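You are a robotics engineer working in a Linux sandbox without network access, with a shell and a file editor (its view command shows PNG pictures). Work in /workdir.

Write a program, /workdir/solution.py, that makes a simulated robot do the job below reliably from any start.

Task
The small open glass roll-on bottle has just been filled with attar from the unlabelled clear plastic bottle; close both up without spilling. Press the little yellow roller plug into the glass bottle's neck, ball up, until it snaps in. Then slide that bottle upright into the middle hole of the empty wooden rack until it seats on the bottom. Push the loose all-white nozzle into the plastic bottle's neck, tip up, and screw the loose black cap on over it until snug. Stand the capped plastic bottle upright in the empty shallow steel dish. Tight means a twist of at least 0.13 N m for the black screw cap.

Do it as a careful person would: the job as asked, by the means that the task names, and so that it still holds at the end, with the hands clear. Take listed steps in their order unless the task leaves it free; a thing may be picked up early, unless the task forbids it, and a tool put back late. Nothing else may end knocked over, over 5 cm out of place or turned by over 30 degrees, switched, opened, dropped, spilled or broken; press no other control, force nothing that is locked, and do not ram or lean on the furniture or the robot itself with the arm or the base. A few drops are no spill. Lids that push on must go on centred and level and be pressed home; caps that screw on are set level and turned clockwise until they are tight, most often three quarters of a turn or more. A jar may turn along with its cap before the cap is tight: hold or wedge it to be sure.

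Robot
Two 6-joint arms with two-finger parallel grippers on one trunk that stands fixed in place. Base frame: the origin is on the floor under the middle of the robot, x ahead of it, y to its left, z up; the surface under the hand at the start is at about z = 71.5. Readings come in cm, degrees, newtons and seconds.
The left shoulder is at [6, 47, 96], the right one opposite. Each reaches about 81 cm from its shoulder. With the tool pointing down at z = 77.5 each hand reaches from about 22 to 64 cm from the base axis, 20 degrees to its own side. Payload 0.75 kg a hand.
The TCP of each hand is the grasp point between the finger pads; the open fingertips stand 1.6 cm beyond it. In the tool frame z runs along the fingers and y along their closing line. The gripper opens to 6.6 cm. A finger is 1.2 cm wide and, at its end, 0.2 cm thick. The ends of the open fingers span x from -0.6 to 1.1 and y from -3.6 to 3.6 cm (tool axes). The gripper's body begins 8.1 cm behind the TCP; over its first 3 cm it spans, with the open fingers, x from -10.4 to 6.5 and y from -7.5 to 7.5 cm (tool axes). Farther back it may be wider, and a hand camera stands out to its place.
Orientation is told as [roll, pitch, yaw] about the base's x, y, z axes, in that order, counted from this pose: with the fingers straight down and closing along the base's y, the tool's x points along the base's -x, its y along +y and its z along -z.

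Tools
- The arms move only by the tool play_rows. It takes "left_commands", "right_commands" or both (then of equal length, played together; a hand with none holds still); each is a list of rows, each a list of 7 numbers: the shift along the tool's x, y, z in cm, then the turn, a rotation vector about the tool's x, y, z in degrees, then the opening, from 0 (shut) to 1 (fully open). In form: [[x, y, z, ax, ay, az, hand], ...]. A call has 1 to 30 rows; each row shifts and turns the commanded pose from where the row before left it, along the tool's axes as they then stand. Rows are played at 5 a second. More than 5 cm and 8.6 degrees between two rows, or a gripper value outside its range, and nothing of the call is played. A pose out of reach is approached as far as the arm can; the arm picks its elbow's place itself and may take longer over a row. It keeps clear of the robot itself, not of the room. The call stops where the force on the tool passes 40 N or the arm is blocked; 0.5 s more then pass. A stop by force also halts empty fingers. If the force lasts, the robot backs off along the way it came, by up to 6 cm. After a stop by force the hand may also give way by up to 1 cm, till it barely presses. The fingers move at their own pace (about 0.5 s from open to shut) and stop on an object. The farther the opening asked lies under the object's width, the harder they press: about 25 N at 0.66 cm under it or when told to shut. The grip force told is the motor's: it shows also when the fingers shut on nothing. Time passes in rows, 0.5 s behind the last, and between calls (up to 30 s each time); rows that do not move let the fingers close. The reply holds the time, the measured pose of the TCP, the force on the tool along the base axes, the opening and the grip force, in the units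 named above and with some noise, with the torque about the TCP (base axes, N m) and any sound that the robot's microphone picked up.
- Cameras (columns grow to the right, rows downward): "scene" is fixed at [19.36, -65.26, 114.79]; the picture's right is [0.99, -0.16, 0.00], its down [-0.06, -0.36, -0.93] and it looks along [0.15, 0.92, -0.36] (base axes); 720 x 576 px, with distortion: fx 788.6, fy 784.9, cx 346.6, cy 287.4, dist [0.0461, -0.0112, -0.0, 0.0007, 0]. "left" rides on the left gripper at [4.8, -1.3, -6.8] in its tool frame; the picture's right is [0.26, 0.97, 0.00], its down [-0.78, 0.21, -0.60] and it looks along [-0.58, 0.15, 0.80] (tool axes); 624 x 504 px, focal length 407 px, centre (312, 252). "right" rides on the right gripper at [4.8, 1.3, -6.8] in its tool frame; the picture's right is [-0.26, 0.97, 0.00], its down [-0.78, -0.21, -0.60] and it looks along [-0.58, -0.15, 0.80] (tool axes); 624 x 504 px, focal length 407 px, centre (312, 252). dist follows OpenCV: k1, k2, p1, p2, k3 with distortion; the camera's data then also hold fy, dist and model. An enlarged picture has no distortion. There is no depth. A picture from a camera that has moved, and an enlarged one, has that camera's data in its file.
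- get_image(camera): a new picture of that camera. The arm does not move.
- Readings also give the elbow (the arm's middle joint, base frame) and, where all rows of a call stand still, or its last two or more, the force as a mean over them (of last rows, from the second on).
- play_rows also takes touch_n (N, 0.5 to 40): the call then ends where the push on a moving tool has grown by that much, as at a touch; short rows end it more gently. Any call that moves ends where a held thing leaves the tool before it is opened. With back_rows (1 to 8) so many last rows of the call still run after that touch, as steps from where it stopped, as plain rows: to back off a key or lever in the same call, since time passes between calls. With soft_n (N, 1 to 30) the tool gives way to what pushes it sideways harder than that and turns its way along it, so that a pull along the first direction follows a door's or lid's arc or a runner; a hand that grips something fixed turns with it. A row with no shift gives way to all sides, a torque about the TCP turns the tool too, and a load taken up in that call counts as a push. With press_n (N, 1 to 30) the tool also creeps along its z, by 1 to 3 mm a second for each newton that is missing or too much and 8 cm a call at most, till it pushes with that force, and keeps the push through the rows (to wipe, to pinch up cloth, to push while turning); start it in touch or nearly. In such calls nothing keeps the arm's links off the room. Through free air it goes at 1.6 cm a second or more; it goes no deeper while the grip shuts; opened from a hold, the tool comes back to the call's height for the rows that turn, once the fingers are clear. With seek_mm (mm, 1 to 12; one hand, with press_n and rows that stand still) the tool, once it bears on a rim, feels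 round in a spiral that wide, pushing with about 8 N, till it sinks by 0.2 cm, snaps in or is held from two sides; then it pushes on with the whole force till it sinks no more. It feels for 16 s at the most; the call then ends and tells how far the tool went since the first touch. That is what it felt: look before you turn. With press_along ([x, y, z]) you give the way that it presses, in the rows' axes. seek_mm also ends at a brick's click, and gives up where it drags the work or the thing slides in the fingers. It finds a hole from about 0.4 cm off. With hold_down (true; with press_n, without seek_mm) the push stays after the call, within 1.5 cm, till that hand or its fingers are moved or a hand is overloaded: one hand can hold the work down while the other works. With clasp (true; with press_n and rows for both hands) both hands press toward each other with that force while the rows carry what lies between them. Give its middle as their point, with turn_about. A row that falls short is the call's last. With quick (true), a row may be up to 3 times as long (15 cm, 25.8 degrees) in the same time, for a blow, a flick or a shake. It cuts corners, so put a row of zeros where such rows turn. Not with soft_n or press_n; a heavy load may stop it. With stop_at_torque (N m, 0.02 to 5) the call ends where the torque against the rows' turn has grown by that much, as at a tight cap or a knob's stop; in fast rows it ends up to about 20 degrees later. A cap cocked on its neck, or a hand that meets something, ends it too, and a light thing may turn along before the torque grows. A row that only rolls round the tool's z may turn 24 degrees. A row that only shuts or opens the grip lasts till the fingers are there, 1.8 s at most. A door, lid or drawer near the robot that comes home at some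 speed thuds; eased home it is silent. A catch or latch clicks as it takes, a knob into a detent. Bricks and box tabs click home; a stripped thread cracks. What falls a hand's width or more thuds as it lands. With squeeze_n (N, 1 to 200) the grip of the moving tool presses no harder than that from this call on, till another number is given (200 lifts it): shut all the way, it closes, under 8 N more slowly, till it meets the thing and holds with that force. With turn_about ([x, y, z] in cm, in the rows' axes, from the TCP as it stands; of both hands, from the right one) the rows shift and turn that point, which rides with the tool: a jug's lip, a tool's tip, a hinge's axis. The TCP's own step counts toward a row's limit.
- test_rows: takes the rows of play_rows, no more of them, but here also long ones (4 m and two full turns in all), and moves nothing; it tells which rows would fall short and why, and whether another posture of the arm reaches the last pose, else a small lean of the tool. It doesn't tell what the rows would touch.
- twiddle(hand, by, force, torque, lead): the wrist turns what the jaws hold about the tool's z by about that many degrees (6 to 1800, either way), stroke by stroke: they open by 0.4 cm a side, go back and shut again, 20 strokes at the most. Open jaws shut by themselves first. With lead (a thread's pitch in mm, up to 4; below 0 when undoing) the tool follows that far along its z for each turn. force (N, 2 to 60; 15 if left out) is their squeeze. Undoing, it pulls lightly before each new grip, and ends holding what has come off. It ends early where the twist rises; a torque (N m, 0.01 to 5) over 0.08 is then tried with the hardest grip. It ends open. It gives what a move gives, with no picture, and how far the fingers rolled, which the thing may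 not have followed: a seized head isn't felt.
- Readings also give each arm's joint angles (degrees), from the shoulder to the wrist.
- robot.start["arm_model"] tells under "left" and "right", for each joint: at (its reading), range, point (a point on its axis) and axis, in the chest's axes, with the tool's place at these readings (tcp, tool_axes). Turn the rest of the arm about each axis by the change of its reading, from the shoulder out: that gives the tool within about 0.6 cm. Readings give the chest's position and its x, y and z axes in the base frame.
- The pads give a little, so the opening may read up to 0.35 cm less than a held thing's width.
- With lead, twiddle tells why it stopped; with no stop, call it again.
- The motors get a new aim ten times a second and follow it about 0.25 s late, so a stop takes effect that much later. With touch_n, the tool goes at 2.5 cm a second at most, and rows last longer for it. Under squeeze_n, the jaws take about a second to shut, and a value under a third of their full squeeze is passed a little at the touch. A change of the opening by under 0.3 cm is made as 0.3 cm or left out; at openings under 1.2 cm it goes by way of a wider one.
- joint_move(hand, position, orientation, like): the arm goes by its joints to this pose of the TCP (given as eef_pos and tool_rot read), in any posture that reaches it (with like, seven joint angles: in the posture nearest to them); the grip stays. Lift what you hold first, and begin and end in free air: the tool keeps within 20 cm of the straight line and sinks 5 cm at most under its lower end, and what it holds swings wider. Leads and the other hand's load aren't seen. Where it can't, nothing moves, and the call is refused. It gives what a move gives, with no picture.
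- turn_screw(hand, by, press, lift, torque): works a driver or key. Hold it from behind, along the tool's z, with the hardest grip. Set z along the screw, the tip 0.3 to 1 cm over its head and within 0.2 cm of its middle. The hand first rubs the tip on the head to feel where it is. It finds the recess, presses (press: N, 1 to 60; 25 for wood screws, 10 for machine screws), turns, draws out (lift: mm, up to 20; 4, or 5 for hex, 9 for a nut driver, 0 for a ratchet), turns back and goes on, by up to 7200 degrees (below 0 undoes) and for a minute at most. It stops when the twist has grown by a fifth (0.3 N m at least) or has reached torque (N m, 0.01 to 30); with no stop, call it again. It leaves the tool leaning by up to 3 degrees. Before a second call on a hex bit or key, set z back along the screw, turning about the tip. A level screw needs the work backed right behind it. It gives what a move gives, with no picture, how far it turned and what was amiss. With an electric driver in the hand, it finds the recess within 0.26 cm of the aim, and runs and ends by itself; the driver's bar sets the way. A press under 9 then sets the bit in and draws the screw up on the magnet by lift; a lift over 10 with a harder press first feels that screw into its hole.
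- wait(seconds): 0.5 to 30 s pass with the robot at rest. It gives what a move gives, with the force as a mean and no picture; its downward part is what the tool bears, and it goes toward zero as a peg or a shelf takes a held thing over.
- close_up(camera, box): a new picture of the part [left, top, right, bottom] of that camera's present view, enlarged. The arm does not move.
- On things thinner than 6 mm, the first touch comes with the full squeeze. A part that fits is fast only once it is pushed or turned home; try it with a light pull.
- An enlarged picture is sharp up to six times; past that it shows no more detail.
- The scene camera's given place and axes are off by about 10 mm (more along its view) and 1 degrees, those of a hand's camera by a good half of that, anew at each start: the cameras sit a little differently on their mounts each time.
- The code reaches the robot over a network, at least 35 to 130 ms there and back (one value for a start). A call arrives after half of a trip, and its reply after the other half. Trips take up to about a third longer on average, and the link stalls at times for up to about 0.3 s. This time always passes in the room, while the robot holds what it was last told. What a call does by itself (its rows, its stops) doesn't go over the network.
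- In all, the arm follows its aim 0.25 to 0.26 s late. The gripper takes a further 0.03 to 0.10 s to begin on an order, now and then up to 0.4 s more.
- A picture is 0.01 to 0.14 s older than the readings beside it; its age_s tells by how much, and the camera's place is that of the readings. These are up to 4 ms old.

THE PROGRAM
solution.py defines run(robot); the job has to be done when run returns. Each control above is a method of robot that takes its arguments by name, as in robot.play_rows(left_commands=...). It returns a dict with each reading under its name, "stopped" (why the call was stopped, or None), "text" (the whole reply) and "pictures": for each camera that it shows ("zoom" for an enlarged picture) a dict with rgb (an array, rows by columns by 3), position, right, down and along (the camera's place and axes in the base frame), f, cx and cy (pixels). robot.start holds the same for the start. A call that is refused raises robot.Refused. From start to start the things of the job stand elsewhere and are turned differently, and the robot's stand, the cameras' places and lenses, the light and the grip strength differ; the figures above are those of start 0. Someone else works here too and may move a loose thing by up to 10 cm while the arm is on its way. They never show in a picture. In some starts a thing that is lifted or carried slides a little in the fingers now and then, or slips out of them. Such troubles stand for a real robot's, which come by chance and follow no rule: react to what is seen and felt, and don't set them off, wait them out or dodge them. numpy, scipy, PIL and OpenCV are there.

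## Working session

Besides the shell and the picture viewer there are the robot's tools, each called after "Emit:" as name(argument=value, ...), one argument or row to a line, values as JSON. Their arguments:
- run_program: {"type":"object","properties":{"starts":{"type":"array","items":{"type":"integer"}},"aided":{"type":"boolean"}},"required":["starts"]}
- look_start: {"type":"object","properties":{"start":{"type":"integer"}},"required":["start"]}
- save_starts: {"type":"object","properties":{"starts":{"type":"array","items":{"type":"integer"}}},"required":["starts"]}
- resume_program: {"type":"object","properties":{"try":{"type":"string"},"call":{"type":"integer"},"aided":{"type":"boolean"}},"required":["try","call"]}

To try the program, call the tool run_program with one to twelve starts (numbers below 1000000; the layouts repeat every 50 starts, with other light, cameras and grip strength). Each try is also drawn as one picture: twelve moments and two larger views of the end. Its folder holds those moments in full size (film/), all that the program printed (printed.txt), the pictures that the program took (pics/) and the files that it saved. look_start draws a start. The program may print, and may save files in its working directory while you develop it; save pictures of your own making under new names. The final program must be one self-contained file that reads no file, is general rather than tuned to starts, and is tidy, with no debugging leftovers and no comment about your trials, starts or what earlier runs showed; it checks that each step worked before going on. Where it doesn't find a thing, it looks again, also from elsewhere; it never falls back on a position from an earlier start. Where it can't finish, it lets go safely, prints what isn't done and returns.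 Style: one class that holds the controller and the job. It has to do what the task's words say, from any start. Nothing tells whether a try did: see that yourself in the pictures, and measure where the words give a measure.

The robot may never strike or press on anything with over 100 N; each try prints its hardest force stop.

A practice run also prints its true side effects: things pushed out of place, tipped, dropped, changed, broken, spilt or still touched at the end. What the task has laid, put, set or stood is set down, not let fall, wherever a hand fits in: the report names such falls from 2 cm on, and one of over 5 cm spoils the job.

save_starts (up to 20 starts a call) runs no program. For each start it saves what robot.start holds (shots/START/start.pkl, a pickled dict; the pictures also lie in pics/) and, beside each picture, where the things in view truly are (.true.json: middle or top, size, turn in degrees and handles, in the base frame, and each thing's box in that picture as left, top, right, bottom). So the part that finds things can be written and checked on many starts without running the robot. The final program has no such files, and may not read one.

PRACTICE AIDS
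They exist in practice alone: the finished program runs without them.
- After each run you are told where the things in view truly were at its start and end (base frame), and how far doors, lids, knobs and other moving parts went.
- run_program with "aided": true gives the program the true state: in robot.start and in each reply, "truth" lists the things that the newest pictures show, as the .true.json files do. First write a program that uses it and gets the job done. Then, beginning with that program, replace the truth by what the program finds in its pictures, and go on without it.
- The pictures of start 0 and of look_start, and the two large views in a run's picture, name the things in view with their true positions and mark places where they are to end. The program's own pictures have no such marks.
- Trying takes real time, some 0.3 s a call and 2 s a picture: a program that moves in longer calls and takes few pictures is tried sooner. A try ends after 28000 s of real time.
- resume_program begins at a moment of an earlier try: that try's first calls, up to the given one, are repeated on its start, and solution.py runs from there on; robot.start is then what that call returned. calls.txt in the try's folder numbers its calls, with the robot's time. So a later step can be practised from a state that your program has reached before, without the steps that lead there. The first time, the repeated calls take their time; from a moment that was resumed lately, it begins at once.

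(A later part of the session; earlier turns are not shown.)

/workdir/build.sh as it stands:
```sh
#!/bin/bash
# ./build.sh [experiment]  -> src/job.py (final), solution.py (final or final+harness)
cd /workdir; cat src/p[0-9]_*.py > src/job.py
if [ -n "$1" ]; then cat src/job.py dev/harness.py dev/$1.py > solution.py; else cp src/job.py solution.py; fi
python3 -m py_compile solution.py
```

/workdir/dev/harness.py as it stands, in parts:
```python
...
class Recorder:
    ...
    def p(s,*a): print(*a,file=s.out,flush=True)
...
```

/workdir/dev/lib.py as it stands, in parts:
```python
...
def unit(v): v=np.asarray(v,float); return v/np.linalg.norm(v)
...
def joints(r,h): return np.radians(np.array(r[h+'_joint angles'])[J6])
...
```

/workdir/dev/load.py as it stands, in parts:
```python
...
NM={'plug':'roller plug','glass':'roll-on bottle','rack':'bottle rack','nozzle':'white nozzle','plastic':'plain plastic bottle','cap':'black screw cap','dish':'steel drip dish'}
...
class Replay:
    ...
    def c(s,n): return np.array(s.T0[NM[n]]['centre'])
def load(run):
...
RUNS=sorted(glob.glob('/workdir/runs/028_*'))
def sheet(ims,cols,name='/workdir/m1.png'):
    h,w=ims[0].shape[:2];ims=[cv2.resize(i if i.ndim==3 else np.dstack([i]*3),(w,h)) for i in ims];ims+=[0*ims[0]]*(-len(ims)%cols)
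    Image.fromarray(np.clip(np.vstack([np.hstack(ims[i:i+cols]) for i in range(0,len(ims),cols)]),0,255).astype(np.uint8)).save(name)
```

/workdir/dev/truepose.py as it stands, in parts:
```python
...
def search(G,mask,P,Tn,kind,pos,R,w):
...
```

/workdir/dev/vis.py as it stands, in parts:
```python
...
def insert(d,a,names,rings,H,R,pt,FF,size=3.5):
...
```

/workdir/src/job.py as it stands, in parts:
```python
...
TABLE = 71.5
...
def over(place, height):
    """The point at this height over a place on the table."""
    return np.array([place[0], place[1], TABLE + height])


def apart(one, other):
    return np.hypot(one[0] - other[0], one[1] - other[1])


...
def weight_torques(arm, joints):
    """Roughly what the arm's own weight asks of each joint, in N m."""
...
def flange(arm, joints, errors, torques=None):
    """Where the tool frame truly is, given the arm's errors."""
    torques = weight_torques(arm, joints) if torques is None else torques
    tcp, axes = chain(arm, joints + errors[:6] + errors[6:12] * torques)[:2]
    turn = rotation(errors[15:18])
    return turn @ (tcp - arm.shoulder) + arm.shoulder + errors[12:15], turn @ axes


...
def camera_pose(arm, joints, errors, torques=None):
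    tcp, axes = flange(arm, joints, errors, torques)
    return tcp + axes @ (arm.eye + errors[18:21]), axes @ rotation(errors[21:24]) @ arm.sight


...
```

```bash
cd /workdir && cat dev/vis.py && cat dev/mot.py
```

```text
import sys; sys.path.insert(0,'/workdir/dev')
from cal import *
import cv2
from scipy.ndimage import map_coordinates as mc
class View:
    def __init__(s,pic,pos,R):
        s.rgb=pic['rgb'];s.f=pic['f'];s.c=np.array([pic['cx'],pic['cy']])-.5;s.pos=pos;s.R=R
    def px(s,P):
        c=(np.asarray(P,float)-s.pos)@s.R;return s.c+s.f*c[...,:2]/c[...,2:]
def views(run,S,kinds=('zoom',)):
    D=pickle.load(open(run+'/log.pkl','rb'));st=D['start'];X=pickle.load(open(f'/workdir/dev/cal_{S}.pkl','rb'));out=[]
    for e in D['log']:
        if e['kind'] in kinds and e['h']!='scene':
            h=e['h'];C=Cal(st,h,X[h]);pic=e['r']['pictures']['zoom' if e['kind']=='zoom' else h]
            v=View(pic,*C.cam(C.qpic(pic,joints(e['last'],h))));v.T={t['name']:t for t in e['r'].get('truth',[])};v.last=e['last'];v.h=h;out.append(v)
    return out
def ringpts(v,c,r,z,a,A=np.eye(3)):
    """a: angle from the side that faces the camera"""
    d=A.T@(v.pos-c);a=np.radians(a)+np.arctan2(d[1],d[0])
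    return c+np.stack([r*np.cos(a),r*np.sin(a),z+0*a],-1)@A.T
def channel(v,name):
    f=v.rgb.astype(np.float32)
    if name=='yellow': return np.clip((np.minimum(f[...,0],f[...,1])-f[...,2])/(f.max(2)+25)*255,0,255)
    if name=='white': return np.maximum(f.min(2)-150,0)*2
    return f[...,2] if name=='blue' else f.mean(2)
def grad(v,name,sg):
    k=(name,sg);c=v.__dict__.setdefault('cache',{})
    if k not in c:
        g=cv2.GaussianBlur(channel(v,name),(0,0),sg);c[k]=np.dstack([cv2.Sobel(g,cv2.CV_32F,1,0),cv2.Sobel(g,cv2.CV_32F,0,1)])*(sg*2.5/8)
    return c[k]
def sample(im,u):
    sh=u.shape[:-1];u=u.reshape(-1,2).astype(np.float32);n=len(u);m=-(-n//1024)*1024;uu=np.zeros((m,2),np.float32);uu[:n]=u
    o=cv2.remap(im,uu.reshape(-1,1024,2),None,cv2.INTER_LINEAR,borderMode=cv2.BORDER_CONSTANT)
    return o.reshape((m,)+im.shape[2:])[:n].reshape(sh+im.shape[2:])
def outline(v,rings,c,A=np.eye(3),step=6):
    out=[]
    for r,z,a0,a1,ch,pol in rings:
        a=np.arange(a0,a1+.1,step);P=ringpts(v,c,r,z,a,A);u=v.px(P);t=v.px(ringpts(v,c,r,z,a+1,A))-u
        n=np.c_[t[:,1],-t[:,0]];n/=np.linalg.norm(n,axis=1)[:,None];n*=np.sign(((v.px(ringpts(v,c,r*1.02,z,a,A))-u)*n).sum(1))[:,None]
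        out.append((P,n*-pol,ch))
    return out
def score(v,O,shifts,sg,g0=25,mask=None):
    s=0
    for P,n,ch in O:
        u=v.px(P[None]+shifts[:,None]);e=np.tanh((sample(grad(v,ch,sg),u)*n).sum(-1)/g0)
        if mask is not None: e=e*(1-sample(mask,u))
        s=s+e.sum(1)
    return s/sum(len(o[0]) for o in O)
def grid(h,st,hz=0,sz=1):
    t=np.arange(-h,h+1e-9,st);return np.stack(np.meshgrid(t,t,np.arange(-hz,hz+1e-9,sz)),-1).reshape(-1,3)
def find(v,rings,c,h=.4,hz=0,mask=None,A=np.eye(3)):
    c=np.array(c,float);ray=(c+[0,0,rings[0][1]]-v.pos);px=np.linalg.norm(ray)/v.f;ray/=ray[2]
    for sg,hh,st,z,sz in((3,h,3*px,hz,max(hz/3,1e-3)),(1.5,4*px,px,hz/2,max(hz/6,1e-3)),(1.2,px,px/4,hz/6,max(hz/18,1e-3))):
        G=grid(hh,st,z,sz);G=G*[1,1,0]+G[:,2:]*ray;s=score(v,outline(v,rings,c,A),G,sg,mask=mask);c=c+G[s.argmax()]
    return c,s.max()
def draw(v,rings,c,A=np.eye(3),im=None):
    im=v.rgb.copy() if im is None else im
    for P,n,ch in outline(v,rings,c,A):
        for u in v.px(P): cv2.circle(im,(int(u[0]*16),int(u[1]*16)),20,(255,0,0),-1,cv2.LINE_AA,4)
    return im
GLASS=[(.655,6.57,100,260,'blue',1),(.5,6.6,-180,174,'blue',-1)]
PLUG=[(.36,1.45,-180,174,'yellow',-1),(.42,1.45,120,240,'yellow',1),(.62,.72,-70,70,'yellow',1)]
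NOZZLE=[(1.,1.27,-180,174,'grey',1),(.12,2.15,-180,168,'grey',-1)]
PLASTIC=[(1.2,7.8,-70,70,'white',1),(1.0,7.75,120,240,'white',-1)]
def learn(VV,name,rings,free_z=()):
    from scipy.optimize import minimize
    rings=[list(r) for r in rings]
    for it in range(3):
        C=[find(v,rings,np.r_[v.T[name]['centre'][:2],71.5]) for v in VV]
        for k,r in enumerate(rings):
            best=(-9,)
            for dr in np.arange(-.05,.051,.005):
              for dz in (np.arange(-.15,.151,.025) if k in free_z else [0]):
                rr=[(r[0]+dr,r[1]+dz,*r[2:])];s=np.mean([score(v,outline(v,rr,c),np.zeros((1,3)),1.2)[0] for v,(c,_) in zip(VV,C)])
                if s>best[0]: best=(s,dr,dz)
            r[0]=round(r[0]+best[1],3);r[1]=round(r[1]+best[2],3)
            if it==2: print('  ',r,round(best[0],2))
    for v,(c,s) in zip(VV,C): print(name,c-np.r_[v.T[name]['centre'][:2],71.5],round(s,2),'free z',find(v,rings,c,.1,.3)[0]-c)
    return rings,C
GLASS=[(.665,6.6,100,260,'blue',1),(.505,6.63,-180,174,'blue',-1)]
PLUG=[(.36,1.5,-180,174,'yellow',-1),(.43,1.5,120,240,'yellow',1)]
NOZZLE=[(.985,1.27,-180,174,'grey',1),(.12,2.175,-180,168,'grey',-1)]
PLASTIC=[(1.185,7.95,-70,70,'white',1),(.985,7.9,120,240,'white',-1)]
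def look(d,a,tag,P,size):
    """zoom on P with the calibrated camera"""
    h=a.h;pos,R=a.C.cam(a.q);c=(np.array(P)-pos)@R;u=np.array([312,252])+407.1*c[:2]/c[2];w=max(size*407.1/np.linalg.norm(c)/2,42);u=np.clip(u,[w*1.24,w],[624-w*1.24,504-w])
    pic=d.zoom(h,[u[0]-w*1.238,u[1]-w,u[0]+w*1.238,u[1]+w]);a.q=a.C.qpic(pic,a.q);v=View(pic,*a.C.cam(a.q));v.tag=tag;return v
def keep(d,v,*L):
    from PIL import Image
    im=v.rgb.copy()
    for rings,c in L: im=draw(v,rings,c,im=im)
    d.k+=1;Image.fromarray(im).save(f'v{d.k:02d}_{v.tag}.png')
GLASS=[(.665,6.57,100,260,'blue',1),(.505,6.6,-180,174,'blue',-1)]
PLUG=[(.36,1.35,-180,174,'yellow',-1),(.43,1.35,120,240,'yellow',1),(.62,.76,-40,40,'yellow',1)]
def pick(d,a,name,rings,R,z,w=3.):
    pl=d.c(name);a.move([pl[0],pl[1],84],R);a.grip(w)
    a.move([pl[0],pl[1],z+2.5],R);a.servo([pl[0],pl[1],z+1.5],R,tol=.06,tolz=.3)
    a.move([pl[0],pl[1],z+.15],R,speed=.5);a.servo([pl[0],pl[1],z],R,tol=.06,tolz=.06)
    a.grip(0);d.wait(.5);v=look(d,a,'grip',pl,3.5);c,s=find(v,rings,np.r_[pl[:2],71.5]);keep(d,v,(rings,c));p,R1=a.tool();pt=R1.T@(c-p);d.say('grip',a,name);d.p(pt,s);return pt
def insert(d,a,names,rings,H,R,pt,FF,size=3.5):
    g=np.r_[d.c(names[1])[:2],71.5]
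    a.move(np.r_[a.at(pt)[:2],84],R,pt);a.move(g+[0,0,H+3],R,pt)
    a.move(g+[0,0,H+1]-R[:,0]*size*.3,R,pt);d.wait(.5);v=look(d,a,'neck',g+[0,0,H],size);g,s=find(v,rings,g,.3);keep(d,v,(rings,g));top=g+[0,0,H];d.p('neck',g,s)
    a.move(top+[0,0,.6],R,pt,speed=.7);a.servo(top+[0,0,.35],R,pt,tol=.06,tolz=.15,tries=6)
    for i in range(3):
        a.play([a.aim(np.r_[top[:2],a.at(pt)[2]-.35],R,0,pt,a.q)]*2)
        if a.at(pt)[2]<top[2]+.16: break
    tr=[a.at(pt)-top];bias=np.zeros(3)
    for i in range(6):
        if tr[-1][2]<-.3: break
        tg=top+[0,0,-.35]+bias
        a.play([a.aim(tg,R@rv([0,0,np.radians(w)]),0,pt,a.q) for w in (7,14,21,14,7,0,-7,-14,-21,-14,-7,0)]);tr.append(a.at(pt)-top);bias[:2]-=.5*(a.at(pt)-tg+bias)[:2]
    d.p('trace',*tr);v=look(d,a,'in',top,size);keep(d,v,(rings,g))
    for F in FF:
        a.push(np.r_[top[:2],a.at(pt)[2]-.2],R,F,pt);d.say('F%d %s'%(F,a.at(pt)-top),a,*names)
    v=look(d,a,'home',top,size);keep(d,v,(rings,g))
    a.push(np.r_[top[:2],a.at(pt)[2]],R,0,pt,n=3);a.grip(3);a.move(top+[0,0,2],R,pt,speed=1);d.wait(.5);v=look(d,a,'end',top,size);keep(d,v,(rings,g));d.say('end',a,*names);return g
import sys; sys.path.insert(0,'/workdir/dev')
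from cal import *
import itertools
DM={(0,'left'):[-0.005,-0.076,-0.105],(0,'right'):[0.047,0.091,0.091],(2,'left'):[0.006,0.041,-0.058],(2,'right'):[-0.079,-0.048,0.09]}
TIP=np.array([.31,0,1.68])
SUB=[list(c) for n in range(1,7) for c in itertools.combinations(range(6),n)]
class Arm:
    band=np.radians([.1,1.1,.3,.2,.2,.22]);noise=np.radians([.06,.13,.2,.1,.12,.12])
    def __init__(s,d,h,start):
        s.d=d;s.h=h;s.C=Cal(getattr(d,'st0',d.robot.start),h,pickle.load(open(f'/workdir/dev/cal_{start}.pkl','rb'))[h]);s.ch=s.C.ch;s.off=-np.array(DM[start,h])
        s.q=s.C.qread(d.r);s.qc=s.ch.ik(*d.cmd[h],s.q)[0];s.mid=np.radians([0,-1.3,-.35,0,0,0]);s.g=1.;s.n=0
    def tool(s,q=None):
        p,R=s.C.tool(s.q if q is None else q);return p+R@s.off,R
    def at(s,pt=TIP): p,R=s.tool();return p+R@pt
    def play(s,Q,**kw):
        rows=[];cur=s.ch.fk(s.qc)
        for q in Q:
            nx=s.ch.fk(q);rows+=rows_to(*cur,*nx,s.g,step=4,rstep=8);cur=nx
        for i in range(0,len(rows),30):
            r=s.d.robot.play_rows(**{s.h+'_commands':rows[i:i+30]},**kw);s.d.rec('q',r,h=s.h,qc=Q[-1].copy());s.n+=1
            if r['stopped']: break
        s.qc=Q[-1].copy();s.q=s.C.qread(r);return r
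    def step(s,dq,active=None,n=1,hold=0,**kw):
        active=np.abs(dq)>1e-6 if active is None else active
        sg=np.sign(dq);rest=np.clip(s.qc-s.q-s.mid,-.6*s.band,.6*s.band)
        lag=s.mid+np.where(active,sg*s.band,rest);q0=s.q.copy()
        r=s.play([q0+dq*(i+1)/n+lag for i in range(n)]+[q0+dq+lag]*hold,**kw)
        if not r['stopped']: s.mid+=np.where(active,.6*(s.qc-s.q-lag),0)
        return r
    def move(s,p,R,pt=TIP,speed=2.,**kw):
        p0,R1=s.tool();a=p0+R1@pt;w=logR(R@R1.T);p=np.array(p,float)
        n=max(1,int(np.ceil(max(np.linalg.norm(p-a)/speed,np.degrees(np.linalg.norm(w))/6))));Q=[s.q]
        for i in range(1,n+1):
            Ri=rv(w*i/n)@R1;q,e=s.C.solve(a+(p-a)*i/n-Ri@(pt+s.off),Ri,Q[-1]);Q.append(q)
        Q=np.array(Q);lag=s.mid+s.band*np.clip(np.diff(Q,axis=0)/1e-3,-1,1)
        r=s.play(list(Q[1:]+lag)+[Q[-1]+lag[-1]]*(n>2),**kw)
        if not r['stopped']: s.mid+=.6*(s.qc-s.q-lag[-1])
        return r
    def servo(s,p,R,pt=TIP,tol=.03,tolz=.08,tolr=1.2,tries=12,out=None):
        p=np.array(p,float)
        for k in range(tries+1):
            p0,R1=s.tool();a=p0+R1@pt;e=np.r_[p-a,logR(R@R1.T)]
            if out: print('    e',e[:3],np.degrees(e[3:]),file=out)
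            if k==tries or (np.hypot(*e[:2])<tol and abs(e[2])<tolz and np.degrees(np.linalg.norm(e[3:]))<tolr): break
            _,_,J,_,_=s.ch.fk(s.q,True);J=J.copy();J[:3]+=np.cross(J[3:].T,R1@pt).T
            W=1/np.r_[tol,tol,tolz,[np.radians(tolr)*.8]*3];A=J*W[:,None];b=e*W;best=None
            for S in SUB:
                x=np.linalg.lstsq(A[:,S],b,rcond=None)[0];c=((A[:,S]@x-b)**2).sum()+.25*((A[:,S]*s.noise[S])**2).sum()
                if best is None or c<best[0]: best=(c,S,x)
            dq=np.zeros(6);dq[best[1]]=best[2];q0=s.q.copy();s.step(dq)
            if out: print('      want',np.degrees(dq),'got',np.degrees(s.q-q0),'mid',np.degrees(s.mid),file=out)
        return k,e
    def grip(s,w,**kw):
        s.g=w/6.6;return s.play([s.qc],**kw)
    K=np.array([150,160,290,45,48,80.])
    def torque(s):
        r=s.d.r;h=s.h;p,Rt,J,P,Ax=s.ch.fk(s.q,True)
        F=np.array(r.get(h+'_mean force',r[h+'_wrist_force']));M=np.array(r[h+'_moment'])
        return np.r_[(np.cross(Ax,P[4]-P)@F/100)[:3],(Ax@M)[3:]]
    def push(s,p,R,F,pt=TIP,n=2,hold=1,**kw):
        """aim at p with a downward force F on top of the friction."""
        qr=s.C.solve(np.array(p)-R@(pt+s.off),R,s.q)[0];_,R1,J,_,_=s.ch.fk(qr,True);J=J.copy();J[:3]+=np.cross(J[3:].T,R1@pt).T
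        dn=np.linalg.solve(J,[0,0,-1,0,0,0]);lag=s.mid+s.band*np.clip(dn/5e-3,-1,1)
        qc=qr+lag+J[2]*-F/100/s.K
        return s.play([s.qc+(qc-s.qc)*(i+1)/n for i in range(n)]+[qc]*hold,**kw)
    def aim(s,p,R,F,pt,q,down=1.):
        qr=s.C.solve(np.array(p)-R@(pt+s.off),R,q)[0];_,R1,J,_,_=s.ch.fk(qr,True);J=J.copy();J[:3]+=np.cross(J[3:].T,R1@pt).T
        dn=np.linalg.solve(J,[0,0,-1,0,0,0])
        return qr+s.mid+down*s.band*np.clip(dn/5e-3,-1,1)*[0,1,0,0,0,0]+J[2]*-F/100/s.K
```

```bash
cd /workdir && python3 -c "
import sys; sys.path.insert(0,'dev')
from load import *
R,job,V=load(RUNS[0]); print(len(V)); sheet([cv2.resize(v.rgb,(468,378)) for v in V[:9]+V[9:12]],4)
for n in NM: print(n,R.T0[NM[n]])
"
```

```text
18
plug {'name': 'roller plug', 'centre': [43.0, 11.0, 72.3], 'size': [1.2, 1.2, 1.6], 'yaw': -90.0, 'tilt': 0, 'foot_top_z': [71.5, 73.1]}
glass {'name': 'roll-on bottle', 'centre': [44.4, 16.1, 74.8], 'size': [1.8, 1.8, 6.6], 'yaw': 35.0, 'tilt': 0, 'foot_top_z': [71.5, 78.1]}
rack {'name': 'bottle rack', 'centre': [53.0, 11.0, 73.0], 'size': [19.2, 5.2, 3.1], 'yaw': -90.0, 'tilt': 0, 'foot_top_z': [71.5, 74.6]}
nozzle {'name': 'white nozzle', 'centre': [38.0, 15.0, 72.6], 'size': [2.0, 2.0, 2.2], 'yaw': -90.0, 'tilt': 0, 'foot_top_z': [71.5, 73.6]}
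plastic {'name': 'plain plastic bottle', 'centre': [30.7, 6.2, 76.1], 'size': [4.6, 4.6, 9.2], 'yaw': 74.0, 'tilt': 0, 'foot_top_z': [71.5, 80.6]}
cap {'name': 'black screw cap', 'centre': [38.0, -11.0, 72.8], 'size': [2.6, 2.6, 2.6], 'yaw': -90.0, 'tilt': 0, 'foot_top_z': [71.5, 74.1]}
dish {'name': 'steel drip dish', 'centre': [49.5, -6.0, 72.4], 'size': [10.0, 10.0, 1.7], 'yaw': -90.0, 'tilt': 0, 'foot_top_z': [71.5, 73.2]}
```

View /workdir/m1.png

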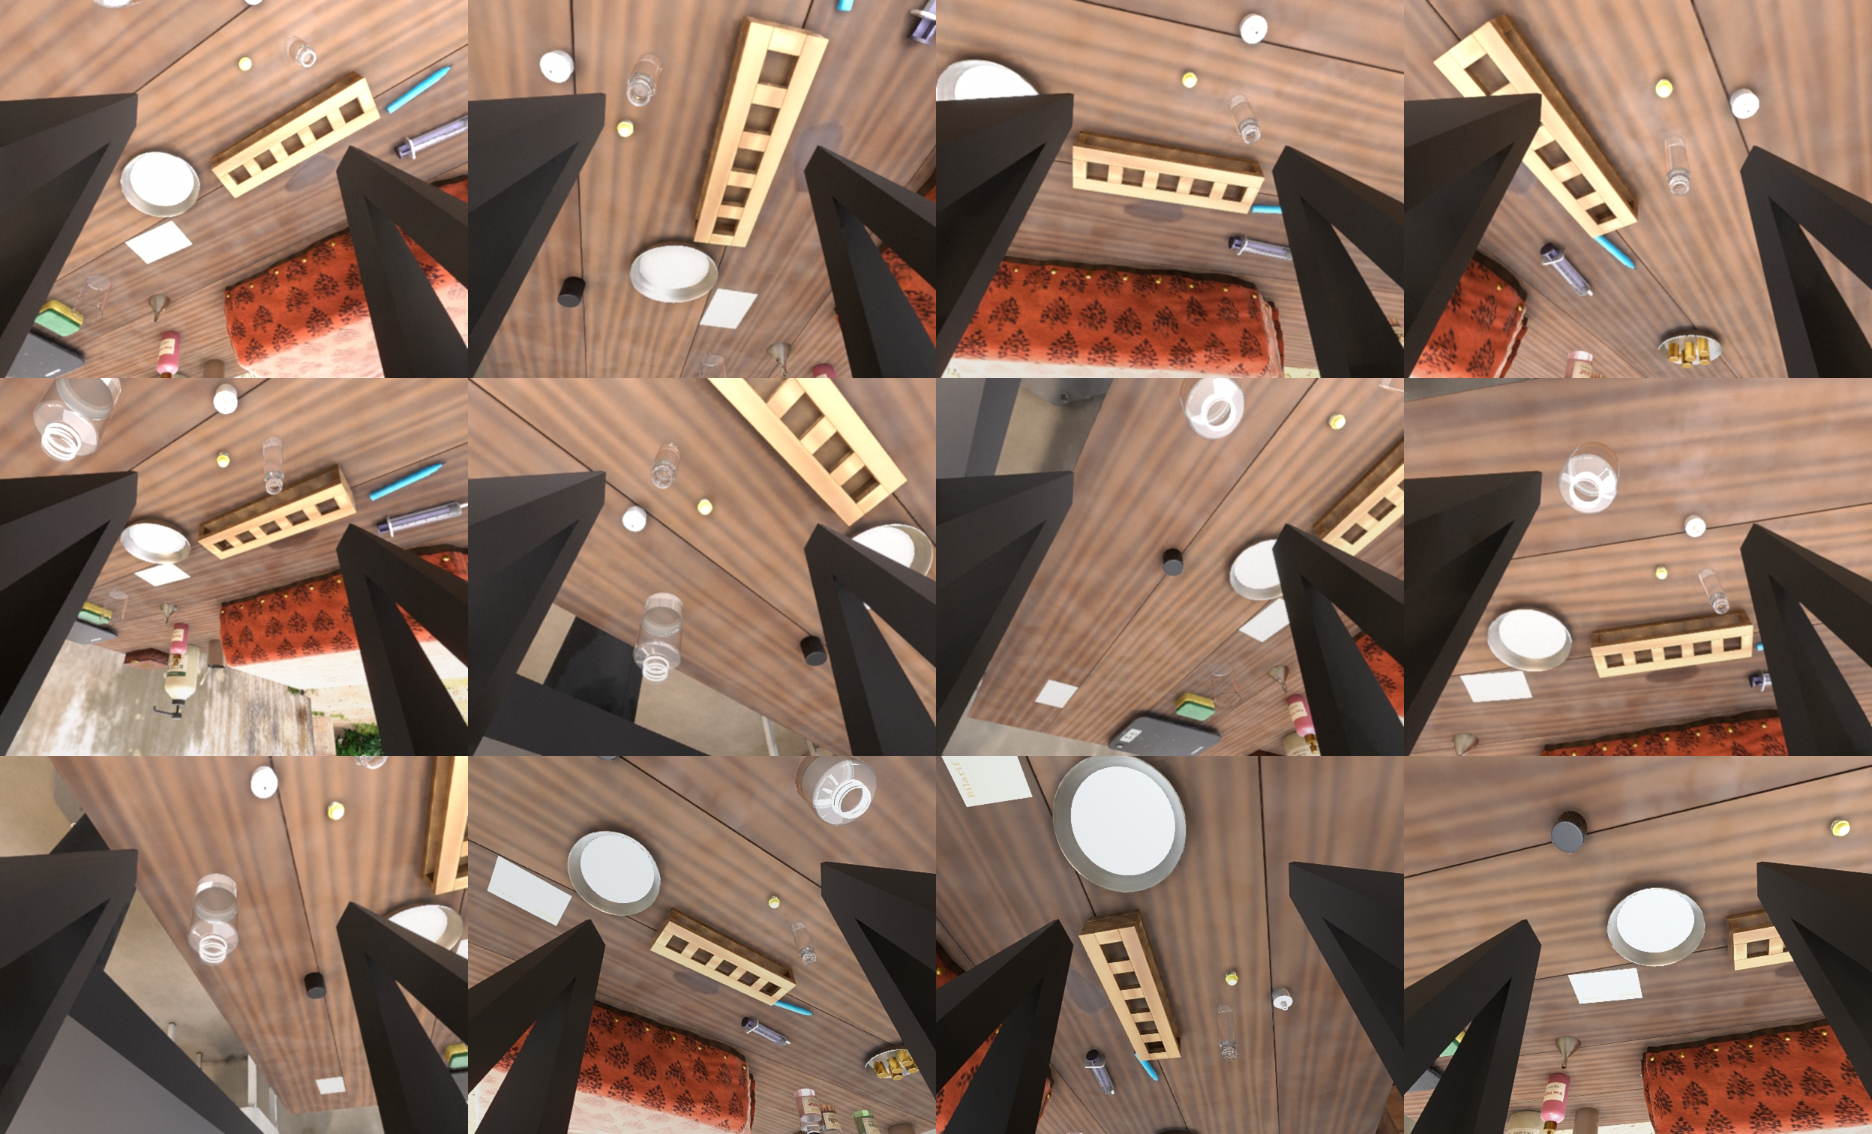

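```bash
cd /workdir && python3 -c "
import sys; sys.path.insert(0,'dev')
from load import *
ims=[]
for r in RUNS:
    R,job,V=load(r); ims+= [cv2.resize(V[k].rgb,(312,252)) for k in (0,9,len(V)-2)]
sheet(ims,6)
"
```

```text
(no output)
```

View /workdir/m1.png

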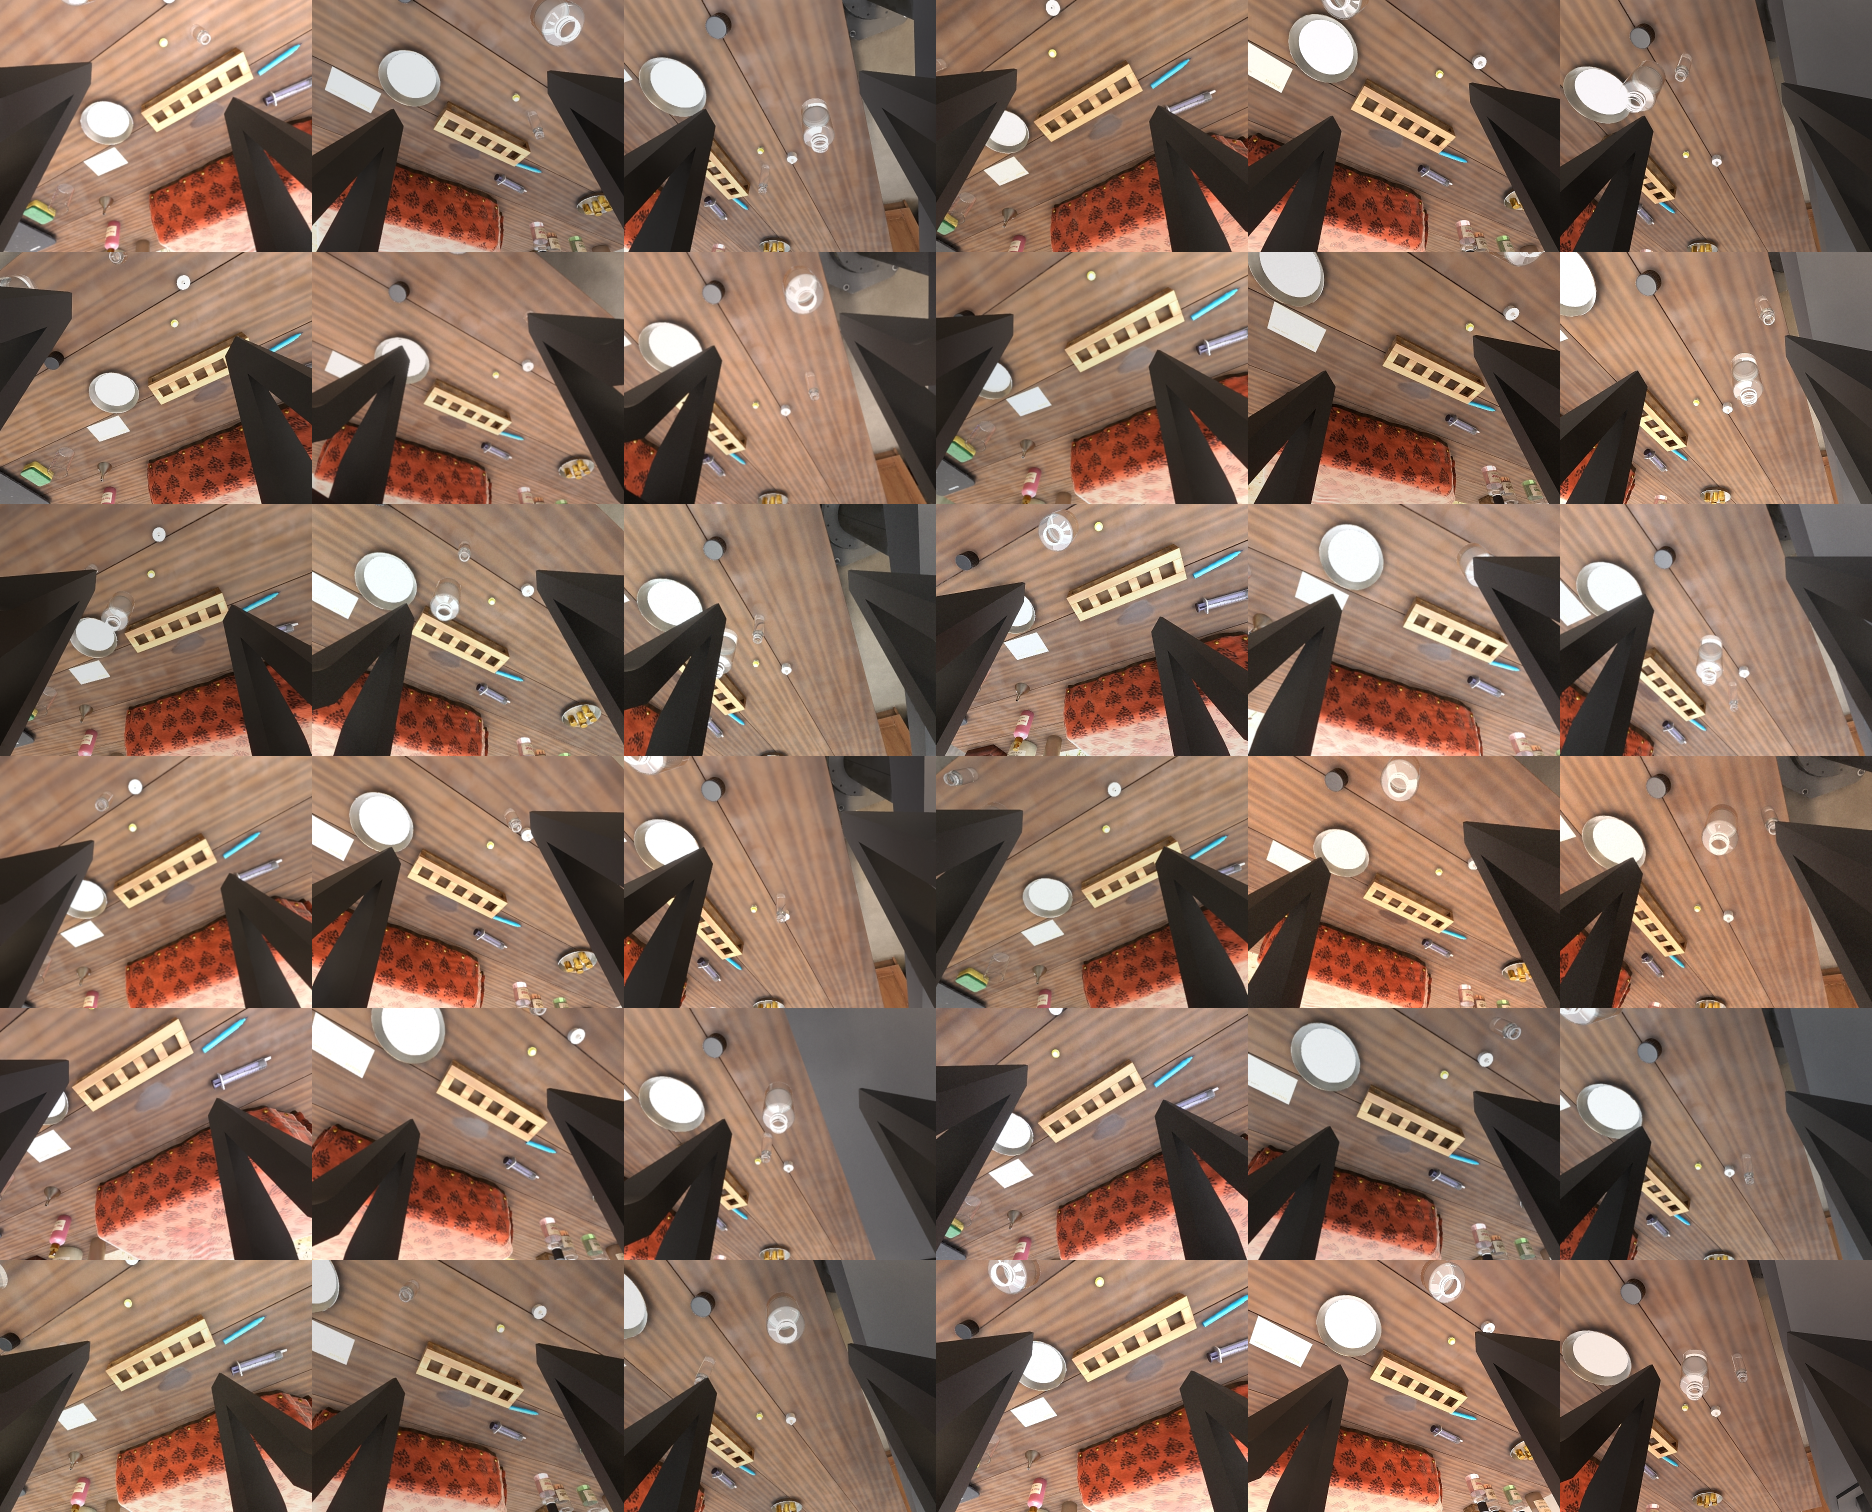

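```bash
cd /workdir && cat > src/p2_vision.py <<'EOF'


# ---------------------------------------------------------------- the things

# profile: (radius, height) from foot to top. blobs: (channel, height, inner radius, outer radius), for the search.
# rings: (radius, height, first and last degree from the side that faces the camera, channel), for measuring.
# The channels are those in which the inside is the brighter.
THINGS = {
    "dish": SimpleNamespace(
        profile=[(4.0, 0), (5.0, 1.7)], blobs=[("blue", 0.7, 3.0, 7.5)],
        rings=[(5.0, 1.7, 0, 360, "pale")]),
    "plug": SimpleNamespace(
        profile=[(0.48, 0), (0.62, 0.8), (0.53, 1.2), (0.2, 1.6)], blobs=[("yellow", 1.0, 0.1, 1.5)],
        rings=[(0.62, 0.8, 0, 360, "yellow")]),
    "nozzle": SimpleNamespace(
        profile=[(0.92, 0), (1.0, 1.27), (0.25, 2.15)], blobs=[("blue", 1.1, 0.5, 2.0)],
        rings=[(0.99, 1.27, 80, 280, "blue")]),
    "cap": SimpleNamespace(
        profile=[(1.29, 0), (1.29, 2.6)], blobs=[("black", 1.3, 0.6, 2.9)],
        rings=[(1.27, 2.57, 100, 260, "black"), (1.28, 0.02, -80, 80, "black")]),
    "plastic": SimpleNamespace(
        profile=[(2.3, 0), (2.3, 6.9), (1.1, 9.15)], blobs=[("blue", 8.3, 0.8, 4.0)],
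        rings=[(1.185, 7.95, -70, 70, "white"), (0.985, 7.9, 120, 240, "-white")]),
    "glass": SimpleNamespace(
        profile=[(0.9, 0), (0.9, 5.2), (0.67, 6.6)], blobs=[("blue", 6.1, 0.3, 1.6)],
        rings=[(0.665, 6.57, 100, 260, "blue"), (0.505, 6.6, 0, 360, "-blue")]),
}
RACK = SimpleNamespace(length=19.2, width=5.2, top=3.1, floor=0.8, hole=2.2, pitch=3.6)
# The corners of a finger in the tool frame, with y counted from its pad: four at the tip, four at the root.
FINGER = np.array([[0.8, 0.17, 1.69], [0.81, 0, 1.69], [-0.18, 0, 1.675], [-0.18, 0.17, 1.675],
                   [1.62, 1.965, -2.4], [1.62, 0.4, -2.4], [-1.66, 0.4, -2.4], [-1.66, 1.965, -2.4]])

# ---------------------------------------------------------------- pictures

CELL = 0.2
PLAN = np.stack(np.meshgrid(np.arange(14, 72, CELL), np.arange(-44, 44, CELL)), -1)  # the table that is searched


def make_view(arm, picture, opening):
    view = SimpleNamespace(arm=arm, joints=arm.joints.copy(), torques=weight_torques(arm, arm.joints),
                           rgb=picture["rgb"], focal=picture["f"], opening=opening,
                           centre=np.array([picture["cx"], picture["cy"]]) - 0.5)
    return refresh(view)


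def refresh(view):
    """Place a view by what is now known of its arm's errors, and mask the fingers."""
    view.eye, view.axes = camera_pose(view.arm, view.joints, view.arm.errors, view.torques)
    view.clear = np.ones(view.rgb.shape[:2], np.float32)
    for side in (-1, 1):
        corners = finger_corners(view, side, view.arm.errors)
        corners[4:] += 0.7 * (corners[4:] - corners[:4])
        hide(view.clear, pixels(view, corners), 0.008 * view.focal)
    return view


def finger_corners(view, side, errors):
    tcp, axes = flange(view.arm, view.joints, errors, view.torques)
    return tcp + ((FINGER + [0, view.opening / 2, 0]) * [1, side, 1] + errors[24:27]) @ axes.T


def hide(mask, corners, margin):
    hull = cv2.convexHull(np.clip(corners, -3e4, 3e4).astype(np.int32))
    cv2.fillPoly(mask, [hull], 0)
    cv2.polylines(mask, [hull], True, 0, max(1, int(2 * margin)))


def pixels(view, points):
    rays = (points - view.eye) @ view.axes
    return view.centre + view.focal * rays[..., :2] / np.maximum(rays[..., 2:], 0.5)


def trace_back(view, pixel, z):
    ray = view.axes @ np.r_[(pixel - view.centre) / view.focal, 1]
    return view.eye + ray * (z - view.eye[2]) / ray[2]


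def sample(image, places):
    return cv2.remap(image, places.astype(np.float32), None, cv2.INTER_LINEAR)


def channel(view, name):
    """One feature of a picture's colours, with the table's colour as the unit. A leading minus turns it round."""
    if name.startswith("-"):
        return -channel(view, name[1:])
    rgb = view.rgb.astype(np.float32)
    few = rgb[::6, ::6].reshape(-1, 3)
    wood = few[(few[:, 0] > 1.25 * few[:, 2]) & (few[:, 0] > 1.15 * few[:, 1]) & (few[:, 2] > 0.35 * few[:, 0] + 8)]
    red, green, blue = np.moveaxis(rgb / np.median(wood if len(wood) > 200 else few, axis=0), -1, 0)
    return {"blue": lambda: blue, "green": lambda: green, "black": lambda: blue - 2 * red,
            "yellow": lambda: 2 * green - red - blue, "pale": lambda: 3 * (blue - red) / (red + blue + 0.2),
            "white": lambda: np.maximum(rgb.min(2) - 150, 0) / 50}[name]()


def plan_view(view, image, height):
    """A picture as if seen straight from above, true for what lies at this height."""
    return sample(image, pixels(view, np.dstack([PLAN, np.full(PLAN.shape[:2], TABLE + height)])))


def ring_kernel(radius):
    size = int(radius / CELL + 0.5)
    kernel, angles = np.zeros((2 * size + 1,) * 2, np.uint8), np.arange(16) * np.pi / 8
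    kernel[tuple(np.rint(size + radius / CELL * np.array([np.cos(angles), np.sin(angles)])).astype(int))] = 1
    return kernel


def blob_map(view, name, height, inner, outer, clear=None):
    """How much brighter than its surroundings each place is, and where that can be told."""
    seen = plan_view(view, view.clear if clear is None else clear, height) > 0.99
    seen &= np.linalg.norm(PLAN - view.eye[:2], axis=-1) < 1.5 * (view.eye[2] - TABLE)
    plan = plan_view(view, cv2.GaussianBlur(channel(view, name), (0, 0), 1.5), height)
    core = cv2.erode(plan, ring_kernel(inner))
    around = cv2.dilate(np.where(seen, plan, -9).astype(np.float32), ring_kernel(outer))
    seen = cv2.erode(seen.astype(np.uint8), ring_kernel(inner + 0.3)) > 0
    return np.where(seen, core - np.maximum(around, np.median(plan[seen]) if seen.any() else 0), 0), seen


def peaks(scores, count, spacing):
    scores, found = scores.copy(), []
    for _ in range(count):
        best = np.unravel_index(scores.argmax(), scores.shape)
        found.append((PLAN[best], scores[best]))
        scores[np.linalg.norm(PLAN - PLAN[best], axis=-1) < spacing] = -9
    return found


def find_holes(view):
    """The five holes of the rack, as a row of evenly spaced dark blobs; None if they aren't all there."""
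    scores = blob_map(view, "-green", RACK.top, 0.3, 1.75)[0]
    spots = np.array([place for place, score in peaks(cv2.blur(scores, (5, 5)), 12, 2.0) if score > 0.1])
    for one, other in itertools.combinations(spots, 2):
        gaps = np.linalg.norm(np.linspace(one, other, 5)[:, None] - spots, axis=-1)
        if abs(apart(one, other) / (4 * RACK.pitch) - 1) < 0.2 and gaps.min(1).max() < 0.8:
            return np.array([over(spot, RACK.top) for spot in spots[gaps.argmin(1)]])
    return None
EOF
./build.sh x_survey; cat > dev/t1.py <<'EOF'
from load import *
for r in RUNS:
    R,job,V=load(r);t=time.time();out=[]
    for v in V:
        h=find_holes(v)
        out.append('   -   ' if h is None else '%3.1f/%3.1f'%(apart(h[2],R.c('rack')),apart(h[0],h[4])/4))
    print(r[-3:],' '.join(out),'%.1fs'%(time.time()-t))
EOF
cd dev && python3 t1.py
```

```text
100 2.3/3.6    -       -       -    3.0/3.4    -       -    3.0/3.5    -    1.5/3.6 0.2/3.7    -       -    2.2/3.5    -    0.4/3.6    -       -    1.1s
104    -       -       -       -    3.3/3.9    -       -       -       -    2.0/3.6 1.6/3.5    -       -       -       -    3.0/3.4    -       -    0.9s
108    -       -       -       -    1.5/3.6    -       -       -       -    0.8/3.5 1.7/3.3    -       -       -       -    1.8/3.4    -       -    0.9s
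116    -       -       -       -    0.4/3.5    -       -       -       -    1.0/3.5 0.2/3.6    -       -    2.4/3.4    -    1.4/3.4    -       -    0.9s
128 1.6/3.6    -    1.5/3.7    -    0.2/3.4    -       -       -       -    1.6/3.7 1.4/3.6    -       -       -       -       -       -       -    1.1s
129 1.8/3.7    -       -       -    0.6/3.3    -       -       -       -    4.0/3.8 3.0/3.9    -       -       -       -       -    5.1/3.9    -    0.9s
135 1.1/3.7    -       -       -    0.9/3.7    -       -    0.4/3.6    -    0.6/3.6 1.3/3.6    -       -       -       -    1.7/3.5    -       -    0.9s
139    -       -    1.5/3.6    -    1.3/3.6    -       -    2.0/3.5    -    2.7/3.6 0.7/3.9    -       -       -       -       -       -       -    0.9s
140    -       -       -       -       -       -       -    2.2/3.6    -    1.0/3.5 0.2/3.4    -       -       -       -    0.8/3.4    -       -    1.0s
142    -       -    0.8/3.6    -    0.3/3.6    -       -    1.1/3.6    -    0.8/3.7 1.4/3.7    -       -       -       -       -       -       -    0.9s
145 1.1/3.6    -       -       -    0.9/3.4    -       -    1.4/3.6    -    1.6/3.6 0.3/3.4    -       -       -       -    0.9/3.4    -       -    0.9s
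147    -       -       -       -    2.2/3.6    -       -       -       -    2.7/3.3    -       -       -    1.6/3.2 2.9/3.1 3.4/3.1    -       -    0.9s
```

```bash
cd /workdir && sed -i 's/core - np.maximum(around, np.median(plan\[seen\]) if seen.any() else 0), 0), seen/core - around, 0), seen/' src/p2_vision.py && ./build.sh x_survey && cd dev && python3 t1.py; python3 -c "
from load import *
R,job,V=load(RUNS[1]);ims=[]
for v in V[:3]+V[9:12]:
    a=v.rgb*(.4+.6*v.clear[...,None]);p=plan_view(v,a.astype(np.uint8),3.1);s=blob_map(v,'-green',3.1,.3,1.75)[0]
    ims+=[cv2.resize(a,(464,440)),np.hstack([p[:,58:],np.dstack([s[:,58:]*300]*3)])]
sheet(ims,4)"
```

```text
100 2.1/3.6 0.8/3.6 2.3/3.5    -    3.0/3.4    -       -    3.0/3.5    -    1.5/3.6 0.2/3.7    -       -    2.2/3.5    -    0.4/3.6    -       -    1.1s
104 2.3/3.8    -    1.4/3.8    -    3.3/3.9    -       -    1.4/3.8    -    2.1/3.6 1.6/3.5    -       -       -       -    2.8/3.4    -       -    0.9s
108    -       -    1.0/3.7    -    1.5/3.6    -       -       -       -    0.8/3.5 1.6/3.3    -       -       -       -    2.0/3.4    -       -    0.9s
116 1.3/3.7 0.8/3.4 1.2/3.8    -    0.4/3.5    -       -    1.8/3.8    -    1.0/3.5 0.2/3.6    -       -    2.4/3.4    -    1.4/3.5    -       -    0.9s
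128 1.6/3.5 1.1/3.3 1.5/3.7    -    0.2/3.4    -       -    2.1/3.7    -    1.6/3.7 1.3/3.6    -       -       -       -       -       -       -    0.9s
129 1.8/3.7 0.9/3.3 1.8/3.7    -    0.6/3.3    -       -    1.8/3.6    -    4.0/3.8 3.0/3.9    -       -       -       -       -    5.1/3.9    -    0.9s
135 0.8/3.7 1.3/3.7 0.2/3.6    -    0.8/3.7    -       -    0.4/3.5    -    0.6/3.6 1.3/3.6    -       -       -       -    1.7/3.5    -       -    0.9s
139    -    0.6/3.6 1.6/3.5    -    1.3/3.6    -       -    2.0/3.5    -    2.7/3.6 0.7/3.9    -       -       -       -    0.6/3.7    -       -    1.0s
140 1.8/3.7 1.7/3.5 1.6/3.6    -       -       -       -    2.2/3.5    -    0.9/3.5 0.3/3.4    -       -       -    1.3/3.4 0.8/3.4    -       -    0.9s
142 0.4/3.6 0.6/3.6 0.8/3.6    -    0.3/3.7    -       -    1.2/3.6    -    0.7/3.7 1.4/3.7    -       -       -       -       -       -       -    0.9s
145 1.1/3.6 0.4/3.4 1.4/3.6    -    0.9/3.4    -       -    1.3/3.6    -    1.4/3.6 0.3/3.4    -       -       -    0.9/3.5 0.9/3.4    -       -    0.9s
147 3.1/3.8    -       -       -    2.2/3.6    -       -       -       -    2.7/3.3    -       -       -    1.6/3.2 2.9/3.1 3.4/3.1    -       -    0.9s
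```

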